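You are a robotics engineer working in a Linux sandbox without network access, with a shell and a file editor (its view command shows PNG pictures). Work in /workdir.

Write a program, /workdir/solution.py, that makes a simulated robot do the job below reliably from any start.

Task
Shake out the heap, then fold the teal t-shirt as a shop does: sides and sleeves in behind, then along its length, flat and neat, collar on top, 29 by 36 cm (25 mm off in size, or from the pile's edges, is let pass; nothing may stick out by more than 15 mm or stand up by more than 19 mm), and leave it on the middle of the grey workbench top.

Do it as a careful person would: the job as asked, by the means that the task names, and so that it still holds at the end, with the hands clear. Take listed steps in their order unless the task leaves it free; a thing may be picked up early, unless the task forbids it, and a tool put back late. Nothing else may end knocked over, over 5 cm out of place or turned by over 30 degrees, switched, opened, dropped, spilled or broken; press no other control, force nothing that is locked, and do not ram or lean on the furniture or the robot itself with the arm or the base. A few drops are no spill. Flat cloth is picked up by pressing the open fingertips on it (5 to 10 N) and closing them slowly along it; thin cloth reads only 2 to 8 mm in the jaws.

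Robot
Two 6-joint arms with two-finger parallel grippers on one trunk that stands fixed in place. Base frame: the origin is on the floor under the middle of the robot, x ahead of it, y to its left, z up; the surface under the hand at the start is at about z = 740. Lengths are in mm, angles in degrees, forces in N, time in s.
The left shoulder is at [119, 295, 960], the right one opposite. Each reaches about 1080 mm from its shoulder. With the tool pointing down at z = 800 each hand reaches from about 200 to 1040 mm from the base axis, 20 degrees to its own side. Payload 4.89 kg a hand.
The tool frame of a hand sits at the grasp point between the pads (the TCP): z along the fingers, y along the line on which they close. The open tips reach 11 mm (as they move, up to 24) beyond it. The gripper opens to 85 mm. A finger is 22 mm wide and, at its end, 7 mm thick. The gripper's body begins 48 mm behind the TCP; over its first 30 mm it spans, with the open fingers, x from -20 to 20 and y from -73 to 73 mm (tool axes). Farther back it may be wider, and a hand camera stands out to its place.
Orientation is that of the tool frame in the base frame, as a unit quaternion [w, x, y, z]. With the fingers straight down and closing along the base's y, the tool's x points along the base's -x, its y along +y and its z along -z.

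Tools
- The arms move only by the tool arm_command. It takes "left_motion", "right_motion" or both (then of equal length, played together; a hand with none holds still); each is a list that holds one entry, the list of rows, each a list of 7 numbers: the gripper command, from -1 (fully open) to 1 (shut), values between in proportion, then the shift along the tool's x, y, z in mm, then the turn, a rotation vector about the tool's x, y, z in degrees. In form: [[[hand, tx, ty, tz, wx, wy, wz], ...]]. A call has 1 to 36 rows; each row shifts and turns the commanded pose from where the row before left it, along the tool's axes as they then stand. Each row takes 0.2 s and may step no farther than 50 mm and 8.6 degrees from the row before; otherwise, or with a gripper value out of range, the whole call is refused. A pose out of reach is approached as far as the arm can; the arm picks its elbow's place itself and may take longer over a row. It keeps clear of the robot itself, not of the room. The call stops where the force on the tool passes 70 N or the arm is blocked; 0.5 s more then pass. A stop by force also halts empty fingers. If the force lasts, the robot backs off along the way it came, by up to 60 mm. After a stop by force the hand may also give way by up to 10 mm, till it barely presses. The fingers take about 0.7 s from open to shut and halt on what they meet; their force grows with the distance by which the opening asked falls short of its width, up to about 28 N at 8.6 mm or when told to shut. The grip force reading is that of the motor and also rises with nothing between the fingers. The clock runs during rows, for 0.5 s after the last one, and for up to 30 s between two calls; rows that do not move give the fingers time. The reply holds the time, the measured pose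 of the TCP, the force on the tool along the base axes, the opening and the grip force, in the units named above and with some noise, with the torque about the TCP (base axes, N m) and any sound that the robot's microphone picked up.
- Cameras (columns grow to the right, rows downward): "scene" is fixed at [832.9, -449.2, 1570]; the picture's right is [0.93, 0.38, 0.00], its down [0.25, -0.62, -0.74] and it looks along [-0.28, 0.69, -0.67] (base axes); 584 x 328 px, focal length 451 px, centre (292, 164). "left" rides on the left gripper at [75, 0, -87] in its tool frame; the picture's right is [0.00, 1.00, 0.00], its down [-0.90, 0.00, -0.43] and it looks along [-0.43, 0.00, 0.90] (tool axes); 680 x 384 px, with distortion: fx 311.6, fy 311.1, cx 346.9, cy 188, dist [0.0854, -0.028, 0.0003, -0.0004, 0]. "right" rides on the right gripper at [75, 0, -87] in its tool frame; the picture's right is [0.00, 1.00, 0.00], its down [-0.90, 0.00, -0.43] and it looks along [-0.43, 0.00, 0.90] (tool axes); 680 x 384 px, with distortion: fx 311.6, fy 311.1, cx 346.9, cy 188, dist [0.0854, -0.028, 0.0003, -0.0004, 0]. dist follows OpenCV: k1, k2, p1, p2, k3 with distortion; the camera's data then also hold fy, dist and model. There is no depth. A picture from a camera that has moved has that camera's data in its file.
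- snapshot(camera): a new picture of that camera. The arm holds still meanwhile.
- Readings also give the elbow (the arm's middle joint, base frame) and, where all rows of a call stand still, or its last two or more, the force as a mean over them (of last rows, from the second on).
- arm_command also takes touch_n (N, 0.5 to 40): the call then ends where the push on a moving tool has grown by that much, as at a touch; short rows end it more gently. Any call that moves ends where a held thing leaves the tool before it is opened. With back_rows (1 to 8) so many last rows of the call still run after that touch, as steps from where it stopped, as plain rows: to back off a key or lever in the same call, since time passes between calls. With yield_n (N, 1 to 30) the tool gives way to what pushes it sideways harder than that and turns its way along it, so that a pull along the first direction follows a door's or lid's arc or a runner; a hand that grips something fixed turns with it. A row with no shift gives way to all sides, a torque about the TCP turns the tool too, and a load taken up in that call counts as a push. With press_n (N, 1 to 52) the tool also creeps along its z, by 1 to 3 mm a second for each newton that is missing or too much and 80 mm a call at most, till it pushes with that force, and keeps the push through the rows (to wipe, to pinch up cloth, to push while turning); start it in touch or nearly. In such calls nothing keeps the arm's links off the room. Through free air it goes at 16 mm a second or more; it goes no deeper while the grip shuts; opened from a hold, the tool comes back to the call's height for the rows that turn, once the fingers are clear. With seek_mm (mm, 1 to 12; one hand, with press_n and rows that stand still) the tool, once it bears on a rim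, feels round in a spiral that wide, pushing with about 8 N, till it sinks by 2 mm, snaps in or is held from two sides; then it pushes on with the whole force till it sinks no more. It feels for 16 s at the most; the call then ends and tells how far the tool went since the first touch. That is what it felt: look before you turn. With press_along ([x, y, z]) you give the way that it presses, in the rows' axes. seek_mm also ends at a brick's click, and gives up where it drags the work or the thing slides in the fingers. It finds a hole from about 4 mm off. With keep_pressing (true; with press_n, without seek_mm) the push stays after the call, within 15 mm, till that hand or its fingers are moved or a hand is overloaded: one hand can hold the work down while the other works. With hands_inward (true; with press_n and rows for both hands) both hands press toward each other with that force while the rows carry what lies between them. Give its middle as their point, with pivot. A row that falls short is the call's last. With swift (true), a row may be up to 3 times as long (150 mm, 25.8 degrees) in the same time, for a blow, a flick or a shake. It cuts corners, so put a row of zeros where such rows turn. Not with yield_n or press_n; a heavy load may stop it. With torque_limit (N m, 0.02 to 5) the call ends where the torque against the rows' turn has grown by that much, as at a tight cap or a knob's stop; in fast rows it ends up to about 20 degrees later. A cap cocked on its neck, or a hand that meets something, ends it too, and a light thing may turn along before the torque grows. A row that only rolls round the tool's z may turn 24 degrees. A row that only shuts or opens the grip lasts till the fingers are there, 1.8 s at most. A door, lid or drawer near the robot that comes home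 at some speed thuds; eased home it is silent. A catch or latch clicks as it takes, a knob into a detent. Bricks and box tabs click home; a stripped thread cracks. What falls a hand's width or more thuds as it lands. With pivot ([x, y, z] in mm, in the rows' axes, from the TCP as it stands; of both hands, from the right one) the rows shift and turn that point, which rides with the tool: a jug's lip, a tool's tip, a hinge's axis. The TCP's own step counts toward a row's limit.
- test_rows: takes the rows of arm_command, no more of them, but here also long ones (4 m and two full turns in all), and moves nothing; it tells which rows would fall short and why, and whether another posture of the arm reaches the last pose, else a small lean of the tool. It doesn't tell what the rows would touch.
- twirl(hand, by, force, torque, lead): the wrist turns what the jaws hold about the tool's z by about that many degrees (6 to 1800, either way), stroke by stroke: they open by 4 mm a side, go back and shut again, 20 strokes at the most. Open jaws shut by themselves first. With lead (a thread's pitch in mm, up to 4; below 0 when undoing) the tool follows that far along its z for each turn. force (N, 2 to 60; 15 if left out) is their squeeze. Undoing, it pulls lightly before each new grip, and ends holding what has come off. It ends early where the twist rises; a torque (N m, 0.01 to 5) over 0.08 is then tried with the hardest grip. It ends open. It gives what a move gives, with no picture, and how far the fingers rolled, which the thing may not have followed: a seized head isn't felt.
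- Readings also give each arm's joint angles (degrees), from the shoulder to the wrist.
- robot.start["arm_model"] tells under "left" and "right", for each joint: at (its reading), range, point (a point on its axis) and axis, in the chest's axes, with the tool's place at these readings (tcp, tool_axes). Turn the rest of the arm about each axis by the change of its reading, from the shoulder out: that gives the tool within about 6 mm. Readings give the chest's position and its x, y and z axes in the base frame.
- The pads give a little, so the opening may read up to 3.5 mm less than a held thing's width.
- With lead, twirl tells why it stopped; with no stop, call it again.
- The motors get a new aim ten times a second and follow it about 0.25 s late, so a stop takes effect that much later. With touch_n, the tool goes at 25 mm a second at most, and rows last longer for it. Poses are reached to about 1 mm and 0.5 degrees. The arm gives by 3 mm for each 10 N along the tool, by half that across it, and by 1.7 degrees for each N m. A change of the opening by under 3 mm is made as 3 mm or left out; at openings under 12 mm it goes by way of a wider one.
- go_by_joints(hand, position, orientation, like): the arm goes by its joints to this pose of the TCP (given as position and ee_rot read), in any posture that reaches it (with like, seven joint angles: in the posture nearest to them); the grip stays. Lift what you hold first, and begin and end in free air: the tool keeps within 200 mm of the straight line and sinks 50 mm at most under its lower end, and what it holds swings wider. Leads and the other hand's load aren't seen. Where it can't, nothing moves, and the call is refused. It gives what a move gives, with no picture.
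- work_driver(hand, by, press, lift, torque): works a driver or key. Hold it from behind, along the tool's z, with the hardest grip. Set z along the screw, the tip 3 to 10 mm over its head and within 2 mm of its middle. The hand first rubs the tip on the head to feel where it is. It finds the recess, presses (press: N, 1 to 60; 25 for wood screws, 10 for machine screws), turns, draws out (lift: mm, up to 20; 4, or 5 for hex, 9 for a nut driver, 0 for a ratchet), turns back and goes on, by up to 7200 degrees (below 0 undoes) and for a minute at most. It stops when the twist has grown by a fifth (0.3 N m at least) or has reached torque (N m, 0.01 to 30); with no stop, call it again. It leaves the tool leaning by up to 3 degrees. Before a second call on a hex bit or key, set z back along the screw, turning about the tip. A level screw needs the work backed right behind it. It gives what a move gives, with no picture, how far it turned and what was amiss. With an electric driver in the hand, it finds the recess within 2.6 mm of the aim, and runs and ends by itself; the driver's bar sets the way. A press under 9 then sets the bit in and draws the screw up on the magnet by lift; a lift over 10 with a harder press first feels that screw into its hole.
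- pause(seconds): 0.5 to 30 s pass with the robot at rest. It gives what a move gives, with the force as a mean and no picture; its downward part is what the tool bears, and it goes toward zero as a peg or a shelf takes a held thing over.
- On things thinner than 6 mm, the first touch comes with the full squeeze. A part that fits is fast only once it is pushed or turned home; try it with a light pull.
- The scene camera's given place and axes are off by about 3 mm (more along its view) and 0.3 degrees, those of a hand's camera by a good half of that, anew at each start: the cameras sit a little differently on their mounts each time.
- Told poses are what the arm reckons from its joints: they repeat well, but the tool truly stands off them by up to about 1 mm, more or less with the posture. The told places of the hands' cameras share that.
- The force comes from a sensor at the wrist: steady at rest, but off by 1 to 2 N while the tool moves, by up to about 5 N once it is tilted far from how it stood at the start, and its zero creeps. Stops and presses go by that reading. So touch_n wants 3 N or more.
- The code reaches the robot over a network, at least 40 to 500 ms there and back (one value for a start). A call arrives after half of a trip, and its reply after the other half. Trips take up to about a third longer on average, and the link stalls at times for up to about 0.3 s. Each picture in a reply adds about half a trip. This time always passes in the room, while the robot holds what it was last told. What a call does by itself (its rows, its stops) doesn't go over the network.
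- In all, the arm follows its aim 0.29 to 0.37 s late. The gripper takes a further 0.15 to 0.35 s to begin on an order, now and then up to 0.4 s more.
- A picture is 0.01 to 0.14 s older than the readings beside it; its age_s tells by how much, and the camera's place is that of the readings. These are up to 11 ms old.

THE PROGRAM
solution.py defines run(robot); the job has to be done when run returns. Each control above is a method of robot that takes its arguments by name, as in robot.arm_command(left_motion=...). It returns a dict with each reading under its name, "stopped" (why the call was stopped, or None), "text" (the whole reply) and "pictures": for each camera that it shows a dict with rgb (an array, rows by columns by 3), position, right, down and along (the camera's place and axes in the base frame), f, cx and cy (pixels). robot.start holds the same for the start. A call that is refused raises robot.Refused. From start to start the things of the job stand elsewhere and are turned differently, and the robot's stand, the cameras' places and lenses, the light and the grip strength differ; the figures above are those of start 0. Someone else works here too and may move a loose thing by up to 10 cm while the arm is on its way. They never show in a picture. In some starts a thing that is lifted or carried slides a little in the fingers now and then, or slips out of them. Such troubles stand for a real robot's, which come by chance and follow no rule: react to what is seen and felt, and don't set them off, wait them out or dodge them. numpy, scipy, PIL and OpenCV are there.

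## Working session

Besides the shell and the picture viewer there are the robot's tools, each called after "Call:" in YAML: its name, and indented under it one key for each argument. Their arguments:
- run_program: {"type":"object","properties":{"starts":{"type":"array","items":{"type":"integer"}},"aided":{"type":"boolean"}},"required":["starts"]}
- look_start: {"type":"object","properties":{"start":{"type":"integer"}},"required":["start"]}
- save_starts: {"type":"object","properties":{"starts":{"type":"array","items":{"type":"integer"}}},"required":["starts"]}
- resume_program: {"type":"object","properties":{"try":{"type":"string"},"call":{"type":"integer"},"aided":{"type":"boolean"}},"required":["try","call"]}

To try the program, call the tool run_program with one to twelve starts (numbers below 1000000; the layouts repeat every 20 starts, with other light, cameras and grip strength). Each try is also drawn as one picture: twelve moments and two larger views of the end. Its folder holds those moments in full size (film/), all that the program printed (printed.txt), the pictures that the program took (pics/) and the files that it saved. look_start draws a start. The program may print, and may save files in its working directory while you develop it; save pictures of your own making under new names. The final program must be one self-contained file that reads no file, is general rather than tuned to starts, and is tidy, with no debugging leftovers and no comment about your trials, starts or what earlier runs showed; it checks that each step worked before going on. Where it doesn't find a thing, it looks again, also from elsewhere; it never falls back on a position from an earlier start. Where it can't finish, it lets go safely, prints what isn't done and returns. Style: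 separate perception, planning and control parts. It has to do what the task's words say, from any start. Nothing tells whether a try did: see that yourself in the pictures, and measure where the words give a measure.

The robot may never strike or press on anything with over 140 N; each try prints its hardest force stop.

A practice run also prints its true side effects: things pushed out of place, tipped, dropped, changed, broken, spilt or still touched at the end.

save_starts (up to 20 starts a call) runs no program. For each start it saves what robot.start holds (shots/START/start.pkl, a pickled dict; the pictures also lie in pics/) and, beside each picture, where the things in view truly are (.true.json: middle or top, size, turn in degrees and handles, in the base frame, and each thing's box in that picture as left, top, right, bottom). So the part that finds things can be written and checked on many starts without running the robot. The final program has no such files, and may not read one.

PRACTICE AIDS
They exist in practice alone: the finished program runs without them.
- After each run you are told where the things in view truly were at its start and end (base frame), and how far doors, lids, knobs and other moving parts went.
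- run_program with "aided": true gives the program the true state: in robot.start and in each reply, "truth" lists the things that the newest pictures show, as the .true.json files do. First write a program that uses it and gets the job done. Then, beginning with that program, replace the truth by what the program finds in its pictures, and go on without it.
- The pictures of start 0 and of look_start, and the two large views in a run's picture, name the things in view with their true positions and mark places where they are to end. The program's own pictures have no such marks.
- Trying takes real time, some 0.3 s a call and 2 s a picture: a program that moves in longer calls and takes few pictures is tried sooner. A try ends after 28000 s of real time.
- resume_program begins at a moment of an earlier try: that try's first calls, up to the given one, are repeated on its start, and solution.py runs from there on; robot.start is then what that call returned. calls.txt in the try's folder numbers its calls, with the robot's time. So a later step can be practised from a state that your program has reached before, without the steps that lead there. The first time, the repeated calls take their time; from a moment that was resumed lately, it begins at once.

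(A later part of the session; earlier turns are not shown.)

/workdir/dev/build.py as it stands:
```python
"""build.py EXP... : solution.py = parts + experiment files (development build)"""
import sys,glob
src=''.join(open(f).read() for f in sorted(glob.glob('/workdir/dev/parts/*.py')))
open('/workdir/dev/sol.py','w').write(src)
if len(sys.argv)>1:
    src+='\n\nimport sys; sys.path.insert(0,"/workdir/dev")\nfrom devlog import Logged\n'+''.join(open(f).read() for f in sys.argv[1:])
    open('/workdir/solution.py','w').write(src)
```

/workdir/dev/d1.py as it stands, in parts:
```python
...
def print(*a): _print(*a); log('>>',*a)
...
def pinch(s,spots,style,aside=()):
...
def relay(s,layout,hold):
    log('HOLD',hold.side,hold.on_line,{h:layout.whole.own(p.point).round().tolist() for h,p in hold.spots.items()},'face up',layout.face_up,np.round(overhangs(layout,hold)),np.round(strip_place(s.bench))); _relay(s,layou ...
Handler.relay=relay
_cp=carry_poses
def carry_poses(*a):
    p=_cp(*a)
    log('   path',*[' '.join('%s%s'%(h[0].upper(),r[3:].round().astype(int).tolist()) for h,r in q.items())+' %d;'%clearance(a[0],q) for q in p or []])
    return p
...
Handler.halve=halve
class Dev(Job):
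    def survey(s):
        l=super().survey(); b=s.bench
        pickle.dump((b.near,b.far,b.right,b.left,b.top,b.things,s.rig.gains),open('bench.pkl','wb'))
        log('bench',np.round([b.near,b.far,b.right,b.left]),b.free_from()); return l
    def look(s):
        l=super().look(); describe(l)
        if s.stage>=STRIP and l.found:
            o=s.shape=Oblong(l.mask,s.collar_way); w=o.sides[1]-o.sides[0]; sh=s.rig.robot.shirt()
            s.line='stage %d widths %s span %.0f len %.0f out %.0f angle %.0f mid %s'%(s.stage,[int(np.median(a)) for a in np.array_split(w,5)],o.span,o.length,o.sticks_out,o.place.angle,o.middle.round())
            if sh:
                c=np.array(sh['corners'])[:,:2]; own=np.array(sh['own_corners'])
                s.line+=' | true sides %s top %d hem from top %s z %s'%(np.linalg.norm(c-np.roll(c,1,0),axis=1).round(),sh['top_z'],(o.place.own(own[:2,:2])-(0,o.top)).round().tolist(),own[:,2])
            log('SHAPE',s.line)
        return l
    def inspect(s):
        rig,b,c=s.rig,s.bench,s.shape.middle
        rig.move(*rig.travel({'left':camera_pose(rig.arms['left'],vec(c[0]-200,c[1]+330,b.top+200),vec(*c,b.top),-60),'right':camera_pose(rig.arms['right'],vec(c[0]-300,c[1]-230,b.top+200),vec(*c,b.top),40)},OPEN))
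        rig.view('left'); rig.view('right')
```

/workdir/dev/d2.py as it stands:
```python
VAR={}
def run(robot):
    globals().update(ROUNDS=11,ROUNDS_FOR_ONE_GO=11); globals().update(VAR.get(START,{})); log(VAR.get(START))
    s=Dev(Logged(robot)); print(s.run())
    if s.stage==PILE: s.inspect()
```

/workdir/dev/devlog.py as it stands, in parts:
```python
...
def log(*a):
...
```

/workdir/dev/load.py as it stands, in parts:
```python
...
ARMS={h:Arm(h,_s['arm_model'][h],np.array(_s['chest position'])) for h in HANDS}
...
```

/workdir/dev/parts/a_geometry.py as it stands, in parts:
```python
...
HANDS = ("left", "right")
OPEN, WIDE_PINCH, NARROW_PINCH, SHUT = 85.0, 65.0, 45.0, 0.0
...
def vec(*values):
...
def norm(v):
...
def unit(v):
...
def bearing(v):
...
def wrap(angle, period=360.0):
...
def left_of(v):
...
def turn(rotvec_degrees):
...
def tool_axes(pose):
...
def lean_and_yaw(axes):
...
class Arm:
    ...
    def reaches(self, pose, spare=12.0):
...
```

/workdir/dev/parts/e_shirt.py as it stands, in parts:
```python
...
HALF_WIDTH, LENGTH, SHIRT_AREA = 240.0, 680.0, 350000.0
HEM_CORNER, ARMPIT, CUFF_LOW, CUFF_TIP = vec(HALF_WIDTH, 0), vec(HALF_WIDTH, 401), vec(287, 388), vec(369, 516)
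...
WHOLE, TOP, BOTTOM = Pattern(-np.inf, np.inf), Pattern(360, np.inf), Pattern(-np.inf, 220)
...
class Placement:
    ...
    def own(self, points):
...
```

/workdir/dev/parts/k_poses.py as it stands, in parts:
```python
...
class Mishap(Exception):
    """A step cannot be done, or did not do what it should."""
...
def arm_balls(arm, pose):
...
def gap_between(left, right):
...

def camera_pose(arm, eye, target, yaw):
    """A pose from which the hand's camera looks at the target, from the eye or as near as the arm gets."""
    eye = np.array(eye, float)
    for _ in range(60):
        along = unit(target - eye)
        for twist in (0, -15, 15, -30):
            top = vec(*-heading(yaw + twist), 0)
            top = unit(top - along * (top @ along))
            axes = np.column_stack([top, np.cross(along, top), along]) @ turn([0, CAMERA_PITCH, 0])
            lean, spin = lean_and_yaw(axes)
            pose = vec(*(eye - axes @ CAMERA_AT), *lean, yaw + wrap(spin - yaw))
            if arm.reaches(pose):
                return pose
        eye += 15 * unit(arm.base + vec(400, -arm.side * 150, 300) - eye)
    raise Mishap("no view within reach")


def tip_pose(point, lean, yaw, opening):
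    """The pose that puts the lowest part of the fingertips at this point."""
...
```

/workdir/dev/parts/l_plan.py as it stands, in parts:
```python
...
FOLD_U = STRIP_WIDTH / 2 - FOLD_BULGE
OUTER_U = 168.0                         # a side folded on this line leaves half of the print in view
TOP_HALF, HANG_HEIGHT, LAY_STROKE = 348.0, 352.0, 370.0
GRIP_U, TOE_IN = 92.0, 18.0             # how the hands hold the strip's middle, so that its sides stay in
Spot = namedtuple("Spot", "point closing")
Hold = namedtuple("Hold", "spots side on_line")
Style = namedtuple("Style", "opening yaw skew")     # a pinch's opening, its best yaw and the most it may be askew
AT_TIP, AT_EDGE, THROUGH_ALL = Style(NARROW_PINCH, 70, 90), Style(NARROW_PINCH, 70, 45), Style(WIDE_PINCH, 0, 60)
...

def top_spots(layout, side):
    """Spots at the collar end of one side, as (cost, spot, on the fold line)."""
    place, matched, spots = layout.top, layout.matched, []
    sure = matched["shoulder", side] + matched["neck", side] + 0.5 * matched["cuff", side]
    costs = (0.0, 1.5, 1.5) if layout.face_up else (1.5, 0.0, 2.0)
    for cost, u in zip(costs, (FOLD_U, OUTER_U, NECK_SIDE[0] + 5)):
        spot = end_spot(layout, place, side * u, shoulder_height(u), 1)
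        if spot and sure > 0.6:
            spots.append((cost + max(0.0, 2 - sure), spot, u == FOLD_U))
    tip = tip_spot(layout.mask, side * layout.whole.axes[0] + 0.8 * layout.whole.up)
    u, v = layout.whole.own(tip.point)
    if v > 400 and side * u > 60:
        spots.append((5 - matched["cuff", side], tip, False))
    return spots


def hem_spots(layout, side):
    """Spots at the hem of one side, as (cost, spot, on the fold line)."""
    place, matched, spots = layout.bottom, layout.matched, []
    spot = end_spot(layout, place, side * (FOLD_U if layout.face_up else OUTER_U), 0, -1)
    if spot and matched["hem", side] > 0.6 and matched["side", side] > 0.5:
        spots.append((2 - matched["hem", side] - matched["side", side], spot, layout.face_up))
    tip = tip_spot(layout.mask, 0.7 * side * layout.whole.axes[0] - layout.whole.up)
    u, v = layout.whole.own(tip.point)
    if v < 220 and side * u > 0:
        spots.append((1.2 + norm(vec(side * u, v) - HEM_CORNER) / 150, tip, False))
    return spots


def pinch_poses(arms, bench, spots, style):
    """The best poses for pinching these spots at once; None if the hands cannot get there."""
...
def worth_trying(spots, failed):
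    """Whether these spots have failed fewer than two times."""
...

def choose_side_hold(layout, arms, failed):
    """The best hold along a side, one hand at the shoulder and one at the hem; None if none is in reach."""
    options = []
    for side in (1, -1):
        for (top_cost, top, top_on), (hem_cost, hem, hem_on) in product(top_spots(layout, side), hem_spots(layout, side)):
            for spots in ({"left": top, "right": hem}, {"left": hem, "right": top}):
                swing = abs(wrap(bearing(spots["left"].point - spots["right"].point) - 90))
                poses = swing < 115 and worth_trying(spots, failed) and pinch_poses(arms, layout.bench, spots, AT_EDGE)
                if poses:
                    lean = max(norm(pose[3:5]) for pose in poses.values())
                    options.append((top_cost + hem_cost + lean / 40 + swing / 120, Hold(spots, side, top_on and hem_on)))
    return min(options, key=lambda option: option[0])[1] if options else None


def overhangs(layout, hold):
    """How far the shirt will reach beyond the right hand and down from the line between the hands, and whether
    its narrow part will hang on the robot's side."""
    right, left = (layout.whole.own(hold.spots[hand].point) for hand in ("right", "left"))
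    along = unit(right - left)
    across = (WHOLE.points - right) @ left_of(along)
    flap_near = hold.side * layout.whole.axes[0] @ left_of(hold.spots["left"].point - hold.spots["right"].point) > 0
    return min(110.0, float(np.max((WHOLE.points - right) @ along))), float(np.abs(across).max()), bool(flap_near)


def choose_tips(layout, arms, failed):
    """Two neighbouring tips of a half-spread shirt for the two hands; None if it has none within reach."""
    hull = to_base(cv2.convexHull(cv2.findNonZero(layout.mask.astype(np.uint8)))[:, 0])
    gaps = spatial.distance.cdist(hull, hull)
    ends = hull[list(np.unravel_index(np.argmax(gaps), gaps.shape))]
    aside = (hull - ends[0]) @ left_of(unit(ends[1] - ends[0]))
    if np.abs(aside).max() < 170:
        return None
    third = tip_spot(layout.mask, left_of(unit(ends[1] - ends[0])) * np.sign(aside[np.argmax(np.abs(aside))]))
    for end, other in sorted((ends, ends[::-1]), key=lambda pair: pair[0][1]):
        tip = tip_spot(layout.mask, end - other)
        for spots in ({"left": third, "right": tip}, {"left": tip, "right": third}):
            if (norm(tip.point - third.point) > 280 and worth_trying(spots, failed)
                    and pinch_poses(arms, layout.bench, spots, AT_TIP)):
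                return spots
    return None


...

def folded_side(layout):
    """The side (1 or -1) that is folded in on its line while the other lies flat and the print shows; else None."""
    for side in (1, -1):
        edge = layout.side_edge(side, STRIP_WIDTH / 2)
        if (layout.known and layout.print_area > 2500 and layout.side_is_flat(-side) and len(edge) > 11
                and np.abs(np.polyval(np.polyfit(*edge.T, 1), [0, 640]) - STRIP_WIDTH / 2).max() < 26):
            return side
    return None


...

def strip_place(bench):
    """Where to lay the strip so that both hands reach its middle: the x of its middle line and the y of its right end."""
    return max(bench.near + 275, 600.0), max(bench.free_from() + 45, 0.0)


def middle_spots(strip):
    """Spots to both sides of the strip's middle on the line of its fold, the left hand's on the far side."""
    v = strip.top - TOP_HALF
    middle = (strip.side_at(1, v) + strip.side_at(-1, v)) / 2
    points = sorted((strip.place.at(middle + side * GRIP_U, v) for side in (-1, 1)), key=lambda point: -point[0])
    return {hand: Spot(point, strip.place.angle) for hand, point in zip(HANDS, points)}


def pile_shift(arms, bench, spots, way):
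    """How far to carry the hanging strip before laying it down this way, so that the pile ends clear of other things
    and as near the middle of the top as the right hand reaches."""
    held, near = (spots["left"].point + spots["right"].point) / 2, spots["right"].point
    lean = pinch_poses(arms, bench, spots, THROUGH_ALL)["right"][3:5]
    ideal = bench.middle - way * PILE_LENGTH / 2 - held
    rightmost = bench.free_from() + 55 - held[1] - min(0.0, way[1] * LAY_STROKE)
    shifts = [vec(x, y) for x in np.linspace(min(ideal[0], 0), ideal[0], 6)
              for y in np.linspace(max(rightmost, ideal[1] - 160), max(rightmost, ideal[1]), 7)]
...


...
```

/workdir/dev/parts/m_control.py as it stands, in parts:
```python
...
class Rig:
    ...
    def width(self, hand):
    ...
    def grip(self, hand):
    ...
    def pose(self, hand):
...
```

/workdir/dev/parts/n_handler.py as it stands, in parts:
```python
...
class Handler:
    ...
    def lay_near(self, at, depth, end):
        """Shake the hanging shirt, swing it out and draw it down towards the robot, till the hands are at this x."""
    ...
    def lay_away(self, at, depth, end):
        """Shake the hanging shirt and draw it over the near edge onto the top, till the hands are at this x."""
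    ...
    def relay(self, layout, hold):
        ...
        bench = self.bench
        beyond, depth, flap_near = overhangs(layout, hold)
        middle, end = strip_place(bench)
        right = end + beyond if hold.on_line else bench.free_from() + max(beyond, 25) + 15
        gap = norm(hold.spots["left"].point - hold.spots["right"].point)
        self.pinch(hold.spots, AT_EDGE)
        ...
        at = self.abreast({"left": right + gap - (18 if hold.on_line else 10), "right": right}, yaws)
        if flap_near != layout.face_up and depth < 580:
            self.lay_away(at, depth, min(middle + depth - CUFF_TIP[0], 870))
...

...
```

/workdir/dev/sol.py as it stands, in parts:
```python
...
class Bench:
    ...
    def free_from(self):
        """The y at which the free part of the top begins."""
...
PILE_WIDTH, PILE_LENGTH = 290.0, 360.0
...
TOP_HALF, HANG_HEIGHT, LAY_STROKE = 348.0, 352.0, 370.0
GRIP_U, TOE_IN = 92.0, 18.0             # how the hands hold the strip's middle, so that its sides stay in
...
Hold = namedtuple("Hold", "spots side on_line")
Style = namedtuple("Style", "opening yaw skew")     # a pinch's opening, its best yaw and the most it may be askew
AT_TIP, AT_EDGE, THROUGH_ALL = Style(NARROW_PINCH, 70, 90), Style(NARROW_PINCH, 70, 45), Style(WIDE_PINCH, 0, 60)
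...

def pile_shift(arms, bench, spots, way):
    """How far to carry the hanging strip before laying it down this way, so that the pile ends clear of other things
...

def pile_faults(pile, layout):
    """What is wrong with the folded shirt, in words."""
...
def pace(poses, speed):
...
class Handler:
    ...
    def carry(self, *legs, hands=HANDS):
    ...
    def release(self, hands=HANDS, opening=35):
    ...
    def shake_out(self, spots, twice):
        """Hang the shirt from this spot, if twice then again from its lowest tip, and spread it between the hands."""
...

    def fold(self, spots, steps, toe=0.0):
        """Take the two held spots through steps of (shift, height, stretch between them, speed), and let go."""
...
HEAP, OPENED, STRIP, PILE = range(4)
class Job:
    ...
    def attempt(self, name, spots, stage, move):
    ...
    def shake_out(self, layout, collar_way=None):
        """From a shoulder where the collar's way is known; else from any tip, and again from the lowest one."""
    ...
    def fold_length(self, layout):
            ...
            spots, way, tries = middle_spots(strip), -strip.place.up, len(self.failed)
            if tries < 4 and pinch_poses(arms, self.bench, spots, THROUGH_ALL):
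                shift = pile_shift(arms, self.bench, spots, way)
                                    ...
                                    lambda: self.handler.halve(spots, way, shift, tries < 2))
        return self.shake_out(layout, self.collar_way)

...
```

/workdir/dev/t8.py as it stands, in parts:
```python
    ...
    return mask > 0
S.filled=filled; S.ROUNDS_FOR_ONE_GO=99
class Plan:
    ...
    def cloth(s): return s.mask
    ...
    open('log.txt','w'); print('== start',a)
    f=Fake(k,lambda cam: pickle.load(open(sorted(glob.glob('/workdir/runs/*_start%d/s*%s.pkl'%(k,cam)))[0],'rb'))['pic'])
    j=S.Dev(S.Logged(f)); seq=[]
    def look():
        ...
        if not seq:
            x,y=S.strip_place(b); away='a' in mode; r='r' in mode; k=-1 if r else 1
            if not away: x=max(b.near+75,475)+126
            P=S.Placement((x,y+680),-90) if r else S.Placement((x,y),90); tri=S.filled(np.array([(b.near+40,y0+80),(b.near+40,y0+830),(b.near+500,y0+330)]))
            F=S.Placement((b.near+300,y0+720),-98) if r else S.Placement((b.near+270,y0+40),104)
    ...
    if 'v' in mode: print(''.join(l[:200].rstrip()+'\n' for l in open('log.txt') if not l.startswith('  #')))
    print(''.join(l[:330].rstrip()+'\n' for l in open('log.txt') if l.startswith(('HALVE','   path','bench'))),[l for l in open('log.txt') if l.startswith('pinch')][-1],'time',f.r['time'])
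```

```bash
cd /workdir/dev; cat > ed.py <<'EOF'
def sub(f,a,b,n=1):
    s=open(f).read(); assert s.count(a)>=1,(f,a); open(f,'w').write(s.replace(a,b) if n==0 else s.replace(a,b,n))
def between(f,a,b,new):
    s=open(f).read(); i=s.index(a); j=s.index(b,i) if b else len(s); open(f,'w').write(s[:i]+new+s[j:])
P,H,J,K,E='parts/l_plan.py','parts/n_handler.py','parts/p_job.py','parts/k_poses.py','parts/e_shirt.py'
EOF
python - <<'EOF'
from ed import *
sub(P,'def top_spots(layout, side):\n    """Spots at the collar end of one side, as (cost, spot, on the fold line)."""','def top_spots(layout, side, to_fold):\n    """Spots at the collar end of one side, as (cost, spot, on the fold line)."""')
sub(P,'if layout.face_up else (1.5, 0.0, 2.0)','if to_fold else (1.5, 0.0, 2.0)')
sub(P,'def hem_spots(layout, side):','def hem_spots(layout, side, to_fold):')
sub(P,'(FOLD_U if layout.face_up else OUTER_U)','(FOLD_U if to_fold else OUTER_U)')
sub(P,'spot, layout.face_up))','spot, to_fold))')
between(P,'def choose_side_hold','def overhangs','''def first_fold_place(bench, near_side):
    """Where the right hand lays down its end of the first fold, if that is the strip's near side or its far one."""
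    return vec(max(bench.near + 75, 475) if near_side else max(bench.near + 275, 600) + FOLD_U,
               max(bench.free_from() + 62, 20))


def choose_side_hold(layout, arms, failed):
    """The best hold along a side, one hand at the shoulder and one at the hem; None if none is in reach. The far side
    is not folded first where that would leave the strip's middle too far away for the right hand."""
    middle = first_fold_place(layout.bench, False) + vec(-FOLD_U - GRIP_U, LENGTH - TOP_HALF - 20)
    roomy = arms["right"].reaches(tip_pose((*middle, layout.bench.top + 70), (20, 0), 0, WIDE_PINCH))
    options = []
    for side, hands in product((1, -1), (HANDS, HANDS[::-1])):
        near_side = (side < 0) == (hands == HANDS)
        to_fold = layout.face_up and (near_side or roomy)
        detour = 0.0 if near_side or roomy else 1.0
        for (top_cost, top, top_on), (hem_cost, hem, hem_on) in product(top_spots(layout, side, to_fold),
                                                                        hem_spots(layout, side, to_fold)):
            spots = dict(sorted(zip(hands, (top, hem))))
            swing = abs(wrap(bearing(spots["left"].point - spots["right"].point) - 90))
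            poses = swing < 115 and worth_trying(spots, failed) and pinch_poses(arms, layout.bench, spots, AT_EDGE)
            if poses:
                lean = max(norm(pose[3:5]) for pose in poses.values())
                options.append((top_cost + hem_cost + detour + lean / 40 + swing / 120,
                                Hold(spots, near_side, top_on and hem_on)))
    return min(options, key=lambda option: option[0])[1] if options else None


''')
between(P,'def overhangs','def choose_tips','''def overhangs(layout, hold):
    """How far the shirt will reach beyond the right hand, and down from the line between the hands."""
    right, left = (layout.whole.own(hold.spots[hand].point) for hand in ("right", "left"))
    along, points = unit(right - left), WHOLE.points - right
    return min(110.0, float(np.max(points @ along))), float(np.abs(points @ left_of(along)).max())


''')
sub(P,'"spots side on_line"','"spots near_side on_line"')
between(P,'def strip_place','def middle_spots','')
sub(P,'rightmost = bench.free_from() + 55 - held[1] - min(0.0, way[1] * LAY_STROKE)','rightmost = bench.free_from() + (15 if way[1] > 0 else 40 + LAY_STROKE) - held[1]')
between(H,'        beyond, depth, flap_near','        gap = norm(hold','''        (beyond, depth), away = overhangs(layout, hold), hold.near_side != layout.face_up
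        end, right = first_fold_place(bench, not away)
        if not hold.on_line:
            right = bench.free_from() + max(beyond, 45) + 15
''')
between(H,'        if flap_near != layout','    def fold','''        if away and depth < 580:
            self.lay_away(at, depth, min(end + depth - FOLD_U - CUFF_TIP[0], 870))
        else:
            self.lay_near(at, min(depth, 560), end if hold.on_line else max(bench.near + 60, 360))

''')
sub('d1.py',"hold.side,","hold.near_side,"); sub('d1.py',"strip_place(s.bench)","first_fold_place(s.bench,hold.near_side)")
s=open('t8.py').read()
a=s.index("            x,y=S.strip_place"); b=s.index("            P=S.Placement")
s=s[:a]+"            away='a' in mode; r='r' in mode; x,y=S.first_fold_place(b,not away); x+=-126 if away else 126; y-=46 if r else 20\n"+s[b:]
s=s.replace("S.ROUNDS_FOR_ONE_GO=99","S.ROUNDS_FOR_ONE_GO=99; S.ROUNDS=7").replace("('HALVE','   path','bench')","('HALVE','   path','bench','HOLD')")
open('t8.py','w').write(s)
EOF
python build.py d1.py d2.py; time python t8.py 14: 14:r 14:n 4:r 4: 13:a 13:ar 6:a 6:ar 2>&1 | grep -v -E "^(Shak|Spread|Folding the|Folding along)|90\] R\[" | cut -c1-340
```

```text
== start 14:
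Laying the shirt out by one side
the shirt is folded, but not right in its place
bench [ 398. 1199. -293.  920.] 80.0
HOLD False False {'left': [168.0, 615.0], 'right': [168.0, 18.0]} face up True [ 19. 535.] [799. 142.]
HALVE shift [79. 41.] pile off middle [-118.    0.]
   path L[-1, 0, 0] R[28, 15, 13] 54; L[-14, 0, 0] R[45, 34, 3] 32; L[0, 0, 0] R[51, 41, -3] 33; L[0, 0, 0] R[45, 55, -6] 37; L[0, 0, 0] R[55, 51, -11] 42; L[-18, 0, 0] R[48, 33, 2] 53; L[-5, 0, 0] R[33, 14, 13] 90; L[0, 0, 0] R[27, 7, 15] 70; L[0, 0, 0] R[27, 7, 15] 70;
 pinch {'left': [693.0, 452.0, 757.0, 0.0, -0.0, -0.0], 'right': [501.0, 450.0, 761.0, 27.0, 7.0, 15.0]}
 time 122.00000000000004
== start 14:r
That did not work: the fold is out of reach
ARMS CLOSE [61, 61, 61, 60, 55, 49, 26, 6] {'left': [693.0, 445.0, 887.0, -0.0, 0.0, 0.0], 'right': [470.0, 434.0, 882.0, 27.0, 7.0, 15.0]}
ARMS CLOSE [14, 24, 40, 60, 77, 97, 115, 134, 150, 169] {'left': [685.0, 469.0, 927.0, 3.0, 0.0, 18.0], 'right': [484.0, 415.0, 922.0, 28.0, 7.0, 33.0]}
the shirt is not folded
bench [ 398. 1199. -293.  920.] 80.0
HOLD True True {'left': [126.0, 18.0], 'right': [126.0, 635.0]} face up True [ 43. 493.] [475. 142.]
HALVE shift [ 118. -337.] pile off middle [-79. -26.]
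   path
 pinch {'right': [568.0, 280.0, 762.0, 0.0, 0.0, 90.0]}
 time 196.40000000000006
== start 14:n
Laying the shirt out by one side
Laying the shirt out by one side
the shirt is folded, but not right in its place
bench [ 398. 1199. -293.  920.] 80.0
HOLD False False {'left': [168.0, 614.0], 'right': [168.0, 18.0]} face up False [ 19. 535.] [799. 142.]
HOLD False False {'left': [168.0, 615.0], 'right': [168.0, 18.0]} face up True [ 19. 535.] [799. 142.]
HALVE shift [79. 41.] pile off middle [-118.    0.]
   path L[-1, 0, 0] R[28, 15, 13] 54; L[-14, 0, 0] R[45, 34, 3] 32; L[0, 0, 0] R[51, 41, -3] 33; L[0, 0, 0] R[45, 55, -6] 37; L[0, 0, 0] R[55, 51, -11] 42; L[-18, 0, 0] R[48, 33, 2] 53; L[-5, 0, 0] R[33, 14, 13] 90; L[0, 0, 0] R[27, 7, 15] 70; L[0, 0, 0] R[27, 7, 15] 70;
 pinch {'left': [693.0, 452.0, 757.0, 0.0, -0.0, -0.0], 'right': [501.0, 450.0, 761.0, 27.0, 7.0, 15.0]}
 time 141.80000000000007
== start 4:r
None
bench [ 444. 1238. -345.  872.] 22.5
HOLD True True {'left': [126.0, 18.0], 'right': [125.0, 635.0]} face up True [ 44. 492.] [519.  84.]
HALVE shift [ 118. -343.] pile off middle [-79. -38.]
   path L[-1, 0, 0] R[21, 0, 0] 56; L[-14, -8, -1] R[34, 7, -2] 31; L[-11, -33, -3] R[38, 0, 0] 53; L[0, -33, 0] R[38, 0, 0] 91; L[0, -24, 0] R[38, 7, -3] 85; L[-10, -8, -1] R[39, 20, -8] 32; L[-5, 0, 0] R[26, 15, -4] 75; L[0, 0, 0] R[21, 23, -4] 65; L[0, 0, 0] R[21, 32, -6] 69;
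 pinch {'left': [737.0, 388.0, 757.0, 0.0, 0.0, 0.0], 'right': [547.0, 388.0, 760.0, 20.0, 0.0, 0.0]}
 time 126.00000000000003
== start 4:
Laying the shirt out by one side
the shirt is folded, but not right in its place
bench [ 444. 1238. -345.  872.] 22.5
HOLD False False {'left': [168.0, 615.0], 'right': [168.0, 19.0]} face up True [ 19. 535.] [845.  84.]
HALVE shift [118.  48.] pile off middle [-79.  -0.]
   path L[-1, 0, 0] R[29, 7, -2] 72; L[-14, 0, 0] R[43, 19, -9] 32; L[0, 0, 0] R[53, 43, -27] 51; L[14, 0, 0] R[53, 43, -27] 64; L[0, 0, 0] R[44, 48, -22] 42; L[-10, 0, 0] R[48, 25, -14] 34; L[-5, 0, 0] R[34, 7, -2] 63; L[0, 0, 0] R[28, 0, 0] 71; L[0, 0, 0] R[28, 0, 0] 71;
 pinch {'left': [737.0, 395.0, 757.0, 0.0, -0.0, -0.0], 'right': [545.0, 395.0, 761.0, 28.0, -0.0, -0.0]}
 time 122.40000000000003
== start 13:a
Laying the shirt out by one side
the shirt is folded, but not right in its place
bench [ 442. 1245. -460.  770.] -102.5
HOLD False False {'left': [100.0, 624.0], 'right': [169.0, 20.0]} face up False [ 28. 476.] [843.  20.]
HOLD False True {'left': [126.0, 632.0], 'right': [126.0, 18.0]} face up True [ 18. 493.] [843.  20.]
HALVE shift [127.   5.] pile off middle [ 0. -0.]
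   path L[-1, 0, 0] R[21, 0, 0] 61; L[-6, 0, 0] R[34, 7, -2] 48; L[14, 0, 0] R[39, 20, -8] 59; L[14, 0, 0] R[40, 28, -12] 48; L[14, -8, 1] R[38, 14, -6] 43; L[0, -33, 0] R[38, 0, 0] 57; L[3, -33, 1] R[25, 0, 0] 70; L[8, -24, 2] R[20, 0, 0] 49; L[8, -33, 2] R[20, 0, 0] 54;
 pinch {'left': [808.0, 330.0, 757.0, 0.0, 0.0, 0.0], 'right': [618.0, 330.0, 760.0, 20.0, 0.0, 0.0]}
 time 121.00000000000003
== start 13:ar
Laying the shirt out by one side
None
bench [ 442. 1245. -460.  770.] -102.5
HOLD False False {'left': [100.0, 624.0], 'right': [169.0, 20.0]} face up False [ 28. 476.] [843.  20.]
HOLD False True {'left': [-126.0, 19.0], 'right': [-126.0, 632.0]} face up True [ 46. 493.] [843.  20.]
HALVE shift [ 102. -349.] pile off middle [-25.  -0.]
   path L[-1, 0, 0] R[11, 0, 0] 43; L[-15, -16, -2] R[24, 7, -2] 32; L[0, -44, 0] R[28, 0, 0] 85; L[15, -32, 4] R[28, 0, 0] 51; L[14, -24, 3] R[28, 0, 0] 46; L[0, -8, 0] R[28, 0, 0] 34; L[-5, 0, 0] R[16, 16, -2] 64; L[0, 0, 0] R[10, 24, -2] 50; L[0, 0, 0] R[11, 33, -3] 55;
 pinch {'left': [808.0, 324.0, 757.0, 0.0, -0.0, -0.0], 'right': [621.0, 324.0, 759.0, 10.0, -0.0, -0.0]}
 time 120.20000000000003
== start 6:a
Traceback (most recent call last):
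  File "/workdir/dev/t8.py", line 45, in <module>
    print(j.run())
          ~~~~~^^
  File "/workdir/solution.py", line 1385, in run
    layout = self.survey()
  File "/workdir/solution.py", line 1447, in survey
    pickle.dump((b.near,b.far,b.right,b.left,b.top,b.things,s.rig.gains),open('bench.pkl','wb'))
                 ^^^^^^
AttributeError: 'NoneType' object has no attribute 'near'
real	0m42.182s
user	0m49.571s
sys	0m1.092s
```

```bash
cd /workdir/dev; python - <<'EOF'
from load import *
names=['upper','elbowx','fore','w1','w2','tool','cam']
def show(l,r,h=350,x=650,y=450):
    L=tip_pose((x+92,y,740+h),l[:2],l[2],0); R=tip_pose((x-92,y,740+h),r[:2],r[2],0)
    a,b=arm_balls(ARMS['left'],L),arm_balls(ARMS['right'],R)
    D=spatial.distance.cdist(a[:,:3],b[:,:3])-a[:,3:]-b[:,3]; i,j=np.unravel_index(D.argmin(),D.shape)
    print(l,r,'h',h,'gap %.0f'%D.min(),names[i//8],i%8,names[j//8],j%8,ARMS['left'].reaches(L,16),ARMS['right'].reaches(R,16))
for h in(110,350):
  for l,r in(((0,0,0),(28,15,13)),((-14,0,0),(45,34,3)),((0,0,0),(45,34,3)),((0,0,0),(45,55,-6)),((-14,0,0),(45,55,-6)),((14,0,0),(45,55,-6)),((0,0,0),(10,0,0)),((20,0,0),(20,0,0)),((20,0,0),(28,0,0)),((2,0,0),(46,20,0))):
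    show(l,r,h)
print('L min x-lean at peak')
for x in(690,730,770,810,850,890):
    print(x,[min([l for l in range(-30,60,2) if ARMS['left'].reaches(tip_pose((x,y,1092),(l,0),0,0),16)],default=None) for y in(-50,50,150,300,450)])
EOF
```

```text
(0, 0, 0) (28, 15, 13) h 110 gap 60 upper 4 w1 7 True True
(-14, 0, 0) (45, 34, 3) h 110 gap 44 upper 4 tool 0 True True
(0, 0, 0) (45, 34, 3) h 110 gap 68 upper 3 tool 0 True True
(0, 0, 0) (45, 55, -6) h 110 gap 111 cam 7 tool 7 True True
(-14, 0, 0) (45, 55, -6) h 110 gap 104 upper 3 tool 0 True True
(14, 0, 0) (45, 55, -6) h 110 gap 83 cam 7 tool 7 True True
(0, 0, 0) (10, 0, 0) h 110 gap 2 fore 5 tool 0 True False
(20, 0, 0) (20, 0, 0) h 110 gap -25 w1 5 tool 2 True False
(20, 0, 0) (28, 0, 0) h 110 gap -1 fore 5 tool 0 True False
(2, 0, 0) (46, 20, 0) h 110 gap 56 upper 3 w2 4 True True
(0, 0, 0) (28, 15, 13) h 350 gap -7 upper 7 w1 7 True False
(-14, 0, 0) (45, 34, 3) h 350 gap -75 upper 7 tool 0 True True
(0, 0, 0) (45, 34, 3) h 350 gap -4 upper 6 tool 0 True True
(0, 0, 0) (45, 55, -6) h 350 gap 49 upper 5 tool 0 True True
(-14, 0, 0) (45, 55, -6) h 350 gap -7 upper 6 tool 0 True True
(14, 0, 0) (45, 55, -6) h 350 gap 83 cam 7 tool 7 True True
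(0, 0, 0) (10, 0, 0) h 350 gap -20 fore 5 tool 0 True False
(20, 0, 0) (20, 0, 0) h 350 gap -25 w1 5 tool 2 True False
(20, 0, 0) (28, 0, 0) h 350 gap -26 fore 5 tool 0 True False
(2, 0, 0) (46, 20, 0) h 350 gap -18 upper 5 w1 7 True False
L min x-lean at peak
690 [-4, -14, -22, -30, -30]
730 [4, -8, -16, -22, -24]
770 [10, 0, -8, -14, -16]
810 [18, 6, 0, -8, -8]
850 [26, 14, 6, 0, -2]
890 [32, 22, 14, 6, 6]
```

```bash
cd /workdir/dev; python - <<'EOF'
from ed import *
between(K,'def carry_poses','def camera_pose','''TILTS = sorted((abs(roll) + 4 * abs(twist), roll, twist) for twist in (0, 8, -8, 18, -18, 32, -32)
               for roll in (0, 8, -8, 16, -16, 24, -24, 33, -33, 44, -44, 58, -58))


def holding_poses(arms, start, points, toe, most_lean):
    """Ways to bring the shut fingertips from these poses to these points, toed in by an angle, as (cost, tilts, poses),
    cheapest first. For reach and room the hands roll about the line between them, which does not twist the cloth."""
    along = vec(*unit((points["left"] - points["right"])[:2]), 0)

    def choices(hand):
        for cost, roll, twist in TILTS:
            tilt = turn(along * roll) @ turn(vec(*left_of(along), 0) * (twist + toe * arms[hand].side))
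            lean, yaw = lean_and_yaw(tilt @ tool_axes(start[hand]))
            pose = tip_pose(points[hand], lean, start[hand][5] + wrap(yaw - start[hand][5]), SHUT)
            if norm(lean) < most_lean and arms[hand].reaches(pose, 16):
                yield cost, (roll, twist), pose, arm_balls(arms[hand], pose)

    return sorted(((left[0] + right[0] + 6 * max(0.0, 32 - gap_between(left[3], right[3])),
                    vec(*left[1], *right[1]), {"left": left[2], "right": right[2]})
                   for left, right in product(*(islice(choices(hand), 28) for hand in HANDS))), key=lambda way: way[0])


def smoothest(ways):
    """The cheapest and smoothest run of poses through these ways for each step; None if a step has none."""
    if not all(ways):
        return None
    best = [(0.0, np.zeros(4), [])]
    for step in ways:
        best = [min(((total + cost + norm(tilts - last) ** 2 / 30, tilts, path + [poses]) for total, last, path in best),
                    key=lambda entry: entry[0]) for cost, tilts, poses in step[:40]]
    return min(best, key=lambda entry: entry[0])[2]


''')
between(P,'def pile_shift','def pile_faults','''def tuck_steps(inwards):
    """Lift the fold line till side and sleeve hang, and lay it back so that they go in behind."""
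    table = [(8, 30, 0, 40), (40, 90, 8, 45), (130, 190, 20, 45), (215, 240, 20, 45),
             (200, 215, 20, 30), (110, 110, 20, 45), (25, 40, 16, 45), (-5, 14, 12, 20)]
    return [Step(inwards * shift, height, stretch, 0, speed) for shift, height, stretch, speed in table]


def halving_steps(shift, way):
    """Lift the strip by its middle till both halves hang, carry it by this shift and lay it down this way, so that
    the hem half comes to lie beneath the collar half."""
    high, end = HANG_HEIGHT, LAY_STROKE
    table = [(0, 0, 35, 35), (0.2, 0, 110, 45), (0.9, 0, 0.75 * high, 45), (1, 0, high, 35), (1, 50, high - 25, 30),
             (1, 200, 170, 45), (1, end - 50, 60, 45), (1, end - 15, 30, 35), (1, end, 24, 20)]
    return [Step(shift * share + way * stroke, height, -4 * np.clip(height / 100 - 0.3, 0, 1),
                 TOE_IN * np.clip(height / 100 - 0.3, 0, 1), speed) for share, stroke, height, speed in table]


def step_ways(arms, bench, start, spots, step):
    """The ways in which the hands that took these spots at these poses can make this step."""
    along = unit(spots["left"].point - spots["right"].point)
    points = {hand: vec(*(spot.point + step.shift + along * arms[hand].side * step.stretch / 2), bench.top + step.height)
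              for hand, spot in spots.items()}
    return holding_poses(arms, start, points, step.toe, 40 + step.height / 3)


def pile_shift(arms, bench, spots, way):
    """How far to carry the hanging strip before laying it down this way, so that the pile ends clear of other things
    and as near the middle of the top as an easy reach allows; None if there is no such place."""
    start, held = pinch_poses(arms, bench, spots, THROUGH_ALL), (spots["left"].point + spots["right"].point) / 2
    if start is None:
        return None
    ideal = bench.middle - vec(30, 0) - way * PILE_LENGTH / 2 - held
    rightmost = bench.free_from() + (15 if way[1] > 0 else 40 + LAY_STROKE) - held[1]
    shifts = {(ideal[0] + dx, max(rightmost, ideal[1] + dy)) for dx in (0, -45, -90, -135) for dy in (60, 0, -60, -120)}
    best = (np.inf, None)
    for cost, shift in sorted(((norm(shift - ideal) / 20) ** 2 + abs(shift[0]) / 10, shift) for shift in shifts):
        steps = halving_steps(vec(*shift), way)
        for step in (steps[3], steps[-1]):
            ways = step_ways(arms, bench, start, spots, step) if cost < best[0] else []
            cost += ways[0][0] if ways else np.inf
        if cost < best[0]:
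            best = (cost, vec(*shift))
    return best[1]


''')
sub(P,'Style = namedtuple','Step = namedtuple("Step", "shift height stretch toe speed")     # of two held spots, from where they were taken\nStyle = namedtuple')
between(H,'    def fold(self',None,'''    def fold(self, spots, steps):
        """Take the two held spots through these steps, and let go."""
        path = smoothest([step_ways(self.arms, self.bench, self.rig.poses(), spots, step) for step in steps])
        if path is None:
            raise Mishap("the fold is out of reach")
        self.carry(*[pace(poses, step.speed) for poses, step in zip(path, steps)])
        self.release(opening=32)

    def tuck_side(self, spots, inwards):
        self.pinch(spots, AT_EDGE)
        self.fold(spots, tuck_steps(inwards))

    def halve(self, spots, steps, insist):
        """Fold the strip along its length; if it insists, only where the fingers feel all of its layers."""
        self.pinch(spots, THROUGH_ALL)
        if insist and not all(self.rig.width(hand) > 5.0 and self.rig.grip(hand) > 10 for hand in HANDS):
            raise Mishap("the sides folded in are not fast in the fingers")
        self.fold(spots, steps)
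''')
between(J,'            if tries < 4 and','        return self.shake_out(layout, self.collar_way)','''            shift = pile_shift(arms, self.bench, spots, way) if tries < 4 else None
            if shift is not None:
                self.pile_place = strip.middle + shift + way * PILE_LENGTH / 2
                return self.attempt("Folding along the length", spots, PILE,
                                    lambda: self.handler.halve(spots, halving_steps(shift, way), tries < 2))
''')
between('d1.py','_cp=carry_poses','class Dev','''_cp=smoothest
def smoothest(ways):
    p=_cp(ways)
    log('   path',*[' '.join('%s%s'%(h[0].upper(),r[3:].round().astype(int).tolist()) for h,r in q.items())+';' for q in p or []])
    return p
_ps=pile_shift
def pile_shift(arms,bench,spots,way):
    import time; t=time.process_time()
    c=(spots['left'].point+spots['right'].point)/2; shift=_ps(arms,bench,spots,way)
    log('HALVE',None if shift is None else 'shift %s pile off middle %s cpu %.1f'%(shift.round(),(c+shift+way*180-bench.middle).round(),time.process_time()-t)); return shift
_pf=pile_faults
def pile_faults(*a):
    f=_pf(*a); log('FAULTS',f); return f
''')
sub('t8.py',"sorted(glob.glob('/workdir/runs/*_start%d/s*%s.pkl'%(k,cam)))[0]","sorted(glob.glob('/workdir/runs/*_start%d/s00[234]_%s.pkl'%(k,cam)))[-1]")
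EOF
python build.py d1.py d2.py; time python t8.py 14: 14:r 4:r 4: 13:a 13:ar 6:a 6:ar 0: 0:r 2>&1 | grep -v -E "^(Shak|Spread|Folding the|Folding along|Laying|HOLD|the shirt is folded| time)|90\] R\[" | cut -c1-340
```

```text
== start 14:
bench [ 394. 1200. -296.  923.] 87.5
HALVE shift [76. 38.] pile off middle [-120.    4.] cpu 0.3
   path L[-1, 0, 0] R[35, 16, 12]; L[-14, 8, 1] R[52, 34, 1]; L[-10, 8, 1] R[54, 53, -11]; L[0, 16, 0] R[54, 53, -11]; L[0, 8, 0] R[63, 48, -15]; L[-18, 0, 0] R[56, 32, 0]; L[-5, 0, 0] R[40, 16, 12]; L[0, 0, 0] R[34, 9, 15]; L[0, 0, 0] R[34, 9, 15];
 pinch {'left': [693.0, 460.0, 757.0, 0.0, -0.0, -0.0], 'right': [500.0, 458.0, 761.0, 34.0, 9.0, 15.0]}
== start 14:r
None
bench [ 394. 1200. -296.  923.] 87.5
HALVE shift [  76. -350.] pile off middle [-120.  -31.] cpu 0.6
   path L[-1, 0, 0] R[28, 7, 15]; L[-6, 0, 0] R[42, 14, 13]; L[-18, -15, -2] R[45, 14, 13]; L[-19, -32, -5] R[45, 14, 13]; L[-18, -23, -4] R[46, 20, 10]; L[-18, -8, -1] R[47, 26, 6]; L[-5, 0, 0] R[33, 22, 11]; L[0, 0, 0] R[28, 22, 11]; L[0, 0, 0] R[28, 22, 11];
 pinch {'left': [693.0, 453.0, 757.0, 0.0, 0.0, 0.0], 'right': [501.0, 450.0, 761.0, 27.0, 7.0, 15.0]}
== start 4:r
None
bench [ 428. 1243. -346.  873.] 17.5
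HALVE shift [  42. -299.] pile off middle [-165.    0.] cpu 0.7
   path L[-1, 0, 0] R[21, 0, 0]; L[-14, 0, 0] R[35, 14, -5]; L[-18, -15, -3] R[38, 14, -6]; L[-19, -32, -5] R[38, 7, -3]; L[-19, -23, -4] R[38, 14, -6]; L[-18, -15, -3] R[39, 20, -8]; L[-5, 0, 0] R[26, 15, -4]; L[0, 0, 0] R[20, 15, -3]; L[0, 0, 0] R[21, 23, -4];
 pinch {'left': [721.0, 382.0, 757.0, 0.0, -0.0, -0.0], 'right': [531.0, 383.0, 760.0, 20.0, -0.0, -0.0]}
== start 4:
bench [ 428. 1243. -346.  873.] 17.5
HALVE shift [87. 38.] pile off middle [-120.  -16.] cpu 0.5
   path L[-1, 0, 0] R[21, 0, 0]; L[-14, 0, 0] R[35, 14, -5]; L[0, 0, 0] R[40, 28, -12]; L[0, 0, 0] R[33, 40, -12]; L[0, 0, 0] R[41, 37, -16]; L[-18, 0, 0] R[40, 28, -12]; L[-5, 0, 0] R[25, 7, -2]; L[0, 0, 0] R[20, 0, 0]; L[0, 0, 0] R[20, 0, 0];
 pinch {'left': [721.0, 390.0, 757.0, 0.0, 0.0, 0.0], 'right': [531.0, 390.0, 760.0, 20.0, 0.0, 0.0]}
== start 13:a
bench [ 440. 1245. -458.  767.] -100.0
HALVE shift [  8. -20.] pile off middle [-120.  -25.] cpu 0.7
   path L[-1, 0, 0] R[21, 8, -1]; L[-14, 0, 0] R[35, 21, -8]; L[-10, -8, -1] R[41, 37, -16]; L[-10, -24, -2] R[41, 37, -16]; L[-10, -24, -2] R[40, 28, -12]; L[-18, -15, -3] R[38, 14, -6]; L[-5, 0, 0] R[25, 0, 0]; L[0, 0, 0] R[20, 0, 0]; L[0, 0, 0] R[20, 0, 0];
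 pinch {'left': [807.0, 330.0, 757.0, 0.0, 0.0, 0.0], 'right': [617.0, 330.0, 760.0, 20.0, 0.0, 0.0]}
== start 13:ar
None
bench [ 440. 1245. -458.  767.] -100.0
HALVE shift [ -37. -349.] pile off middle [-165.    0.] cpu 0.6
   path L[-1, 0, 0] R[11, 0, 0]; L[-15, -16, -2] R[24, 0, 0]; L[-19, -32, -5] R[28, 0, 0]; L[-11, -33, -3] R[28, 0, 0]; L[-10, -16, -1] R[28, 0, 0]; L[-18, -15, -3] R[28, 7, -2]; L[-5, 0, 0] R[15, 0, 0]; L[0, 0, 0] R[10, 0, 0]; L[0, 0, 0] R[10, 0, 0];
 pinch {'left': [807.0, 324.0, 757.0, 0.0, -0.0, -0.0], 'right': [620.0, 324.0, 759.0, 10.0, -0.0, -0.0]}
== start 6:a
Traceback (most recent call last):
  File "/workdir/dev/t8.py", line 45, in <module>
    print(j.run())
          ~~~~~^^
  File "/workdir/solution.py", line 1408, in run
    layout = self.survey()
  File "/workdir/solution.py", line 1473, in survey
    pickle.dump((b.near,b.far,b.right,b.left,b.top,b.things,s.rig.gains),open('bench.pkl','wb'))
                 ^^^^^^
AttributeError: 'NoneType' object has no attribute 'near'
real	0m30.795s
user	0m36.523s
sys	0m0.790s
```

```bash
cd /workdir/dev; python - <<'EOF'
from ed import *
sub(P,'(norm(shift - ideal) / 20) ** 2','(norm(shift - ideal) / 13) ** 2')
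sub('t8.py',"sorted(glob.glob('/workdir/runs/*_start%d/s00[234]_%s.pkl'%(k,cam)))[-1]","sorted(glob.glob(os.path.dirname(sorted(glob.glob('/workdir/runs/*_start%d/s002_left.pkl'%k))[-1])+'/s00[234]_%s.pkl'%cam))[0]")
EOF
python build.py d1.py d2.py; time python t8.py 14:r 4:r 13:ar 6:a 6:ar 0: 0:r 2>&1 | grep -v -E "^(Shak|Spread|Folding the|Folding along|Laying|HOLD|the shirt is folded| time)|90\] R\[" | cut -c1-340; nproc
```

```text
== start 14:r
None
bench [ 394. 1200. -296.  923.] 87.5
HALVE shift [  76. -350.] pile off middle [-120.  -31.] cpu 0.5
   path L[-1, 0, 0] R[28, 7, 15]; L[-6, 0, 0] R[42, 14, 13]; L[-18, -15, -2] R[45, 14, 13]; L[-19, -32, -5] R[45, 14, 13]; L[-18, -23, -4] R[46, 20, 10]; L[-18, -8, -1] R[47, 26, 6]; L[-5, 0, 0] R[33, 22, 11]; L[0, 0, 0] R[28, 22, 11]; L[0, 0, 0] R[28, 22, 11];
 pinch {'left': [693.0, 453.0, 757.0, 0.0, 0.0, 0.0], 'right': [501.0, 450.0, 761.0, 27.0, 7.0, 15.0]}
== start 4:r
None
bench [ 428. 1243. -346.  873.] 17.5
HALVE shift [  87. -299.] pile off middle [-120.    0.] cpu 0.6
   path L[-1, 0, 0] R[21, 0, 0]; L[-14, 0, 0] R[35, 7, -3]; L[-19, -23, -4] R[38, 14, -6]; L[-11, -33, -3] R[38, 7, -3]; L[-10, -24, -2] R[38, 7, -3]; L[-10, -16, -1] R[38, 14, -6]; L[-5, 0, 0] R[26, 15, -4]; L[0, 0, 0] R[21, 23, -4]; L[0, 0, 0] R[21, 32, -6];
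 pinch {'left': [721.0, 382.0, 757.0, 0.0, -0.0, -0.0], 'right': [531.0, 383.0, 760.0, 20.0, -0.0, -0.0]}
== start 13:ar
None
bench [ 440. 1245. -458.  767.] -100.0
HALVE shift [   8. -349.] pile off middle [-120.    0.] cpu 0.5
   path L[-1, 0, 0] R[11, 0, 0]; L[-14, -8, -1] R[24, 7, -2]; L[-10, -24, -2] R[28, 0, 0]; L[0, -33, 0] R[28, 0, 0]; L[0, -16, 0] R[28, 0, 0]; L[-10, -8, -1] R[28, 7, -2]; L[-5, 0, 0] R[15, 0, 0]; L[0, 0, 0] R[10, 8, -1]; L[0, 0, 0] R[10, 8, -1];
 pinch {'left': [807.0, 324.0, 757.0, 0.0, -0.0, -0.0], 'right': [620.0, 324.0, 759.0, 10.0, -0.0, -0.0]}
== start 6:a
Traceback (most recent call last):
  File "/workdir/dev/t8.py", line 45, in <module>
    print(j.run())
          ~~~~~^^
  File "/workdir/solution.py", line 1408, in run
    layout = self.survey()
  File "/workdir/solution.py", line 1473, in survey
    pickle.dump((b.near,b.far,b.right,b.left,b.top,b.things,s.rig.gains),open('bench.pkl','wb'))
                 ^^^^^^
AttributeError: 'NoneType' object has no attribute 'near'
2
real	0m16.388s
user	0m19.828s
sys	0m0.464s
```

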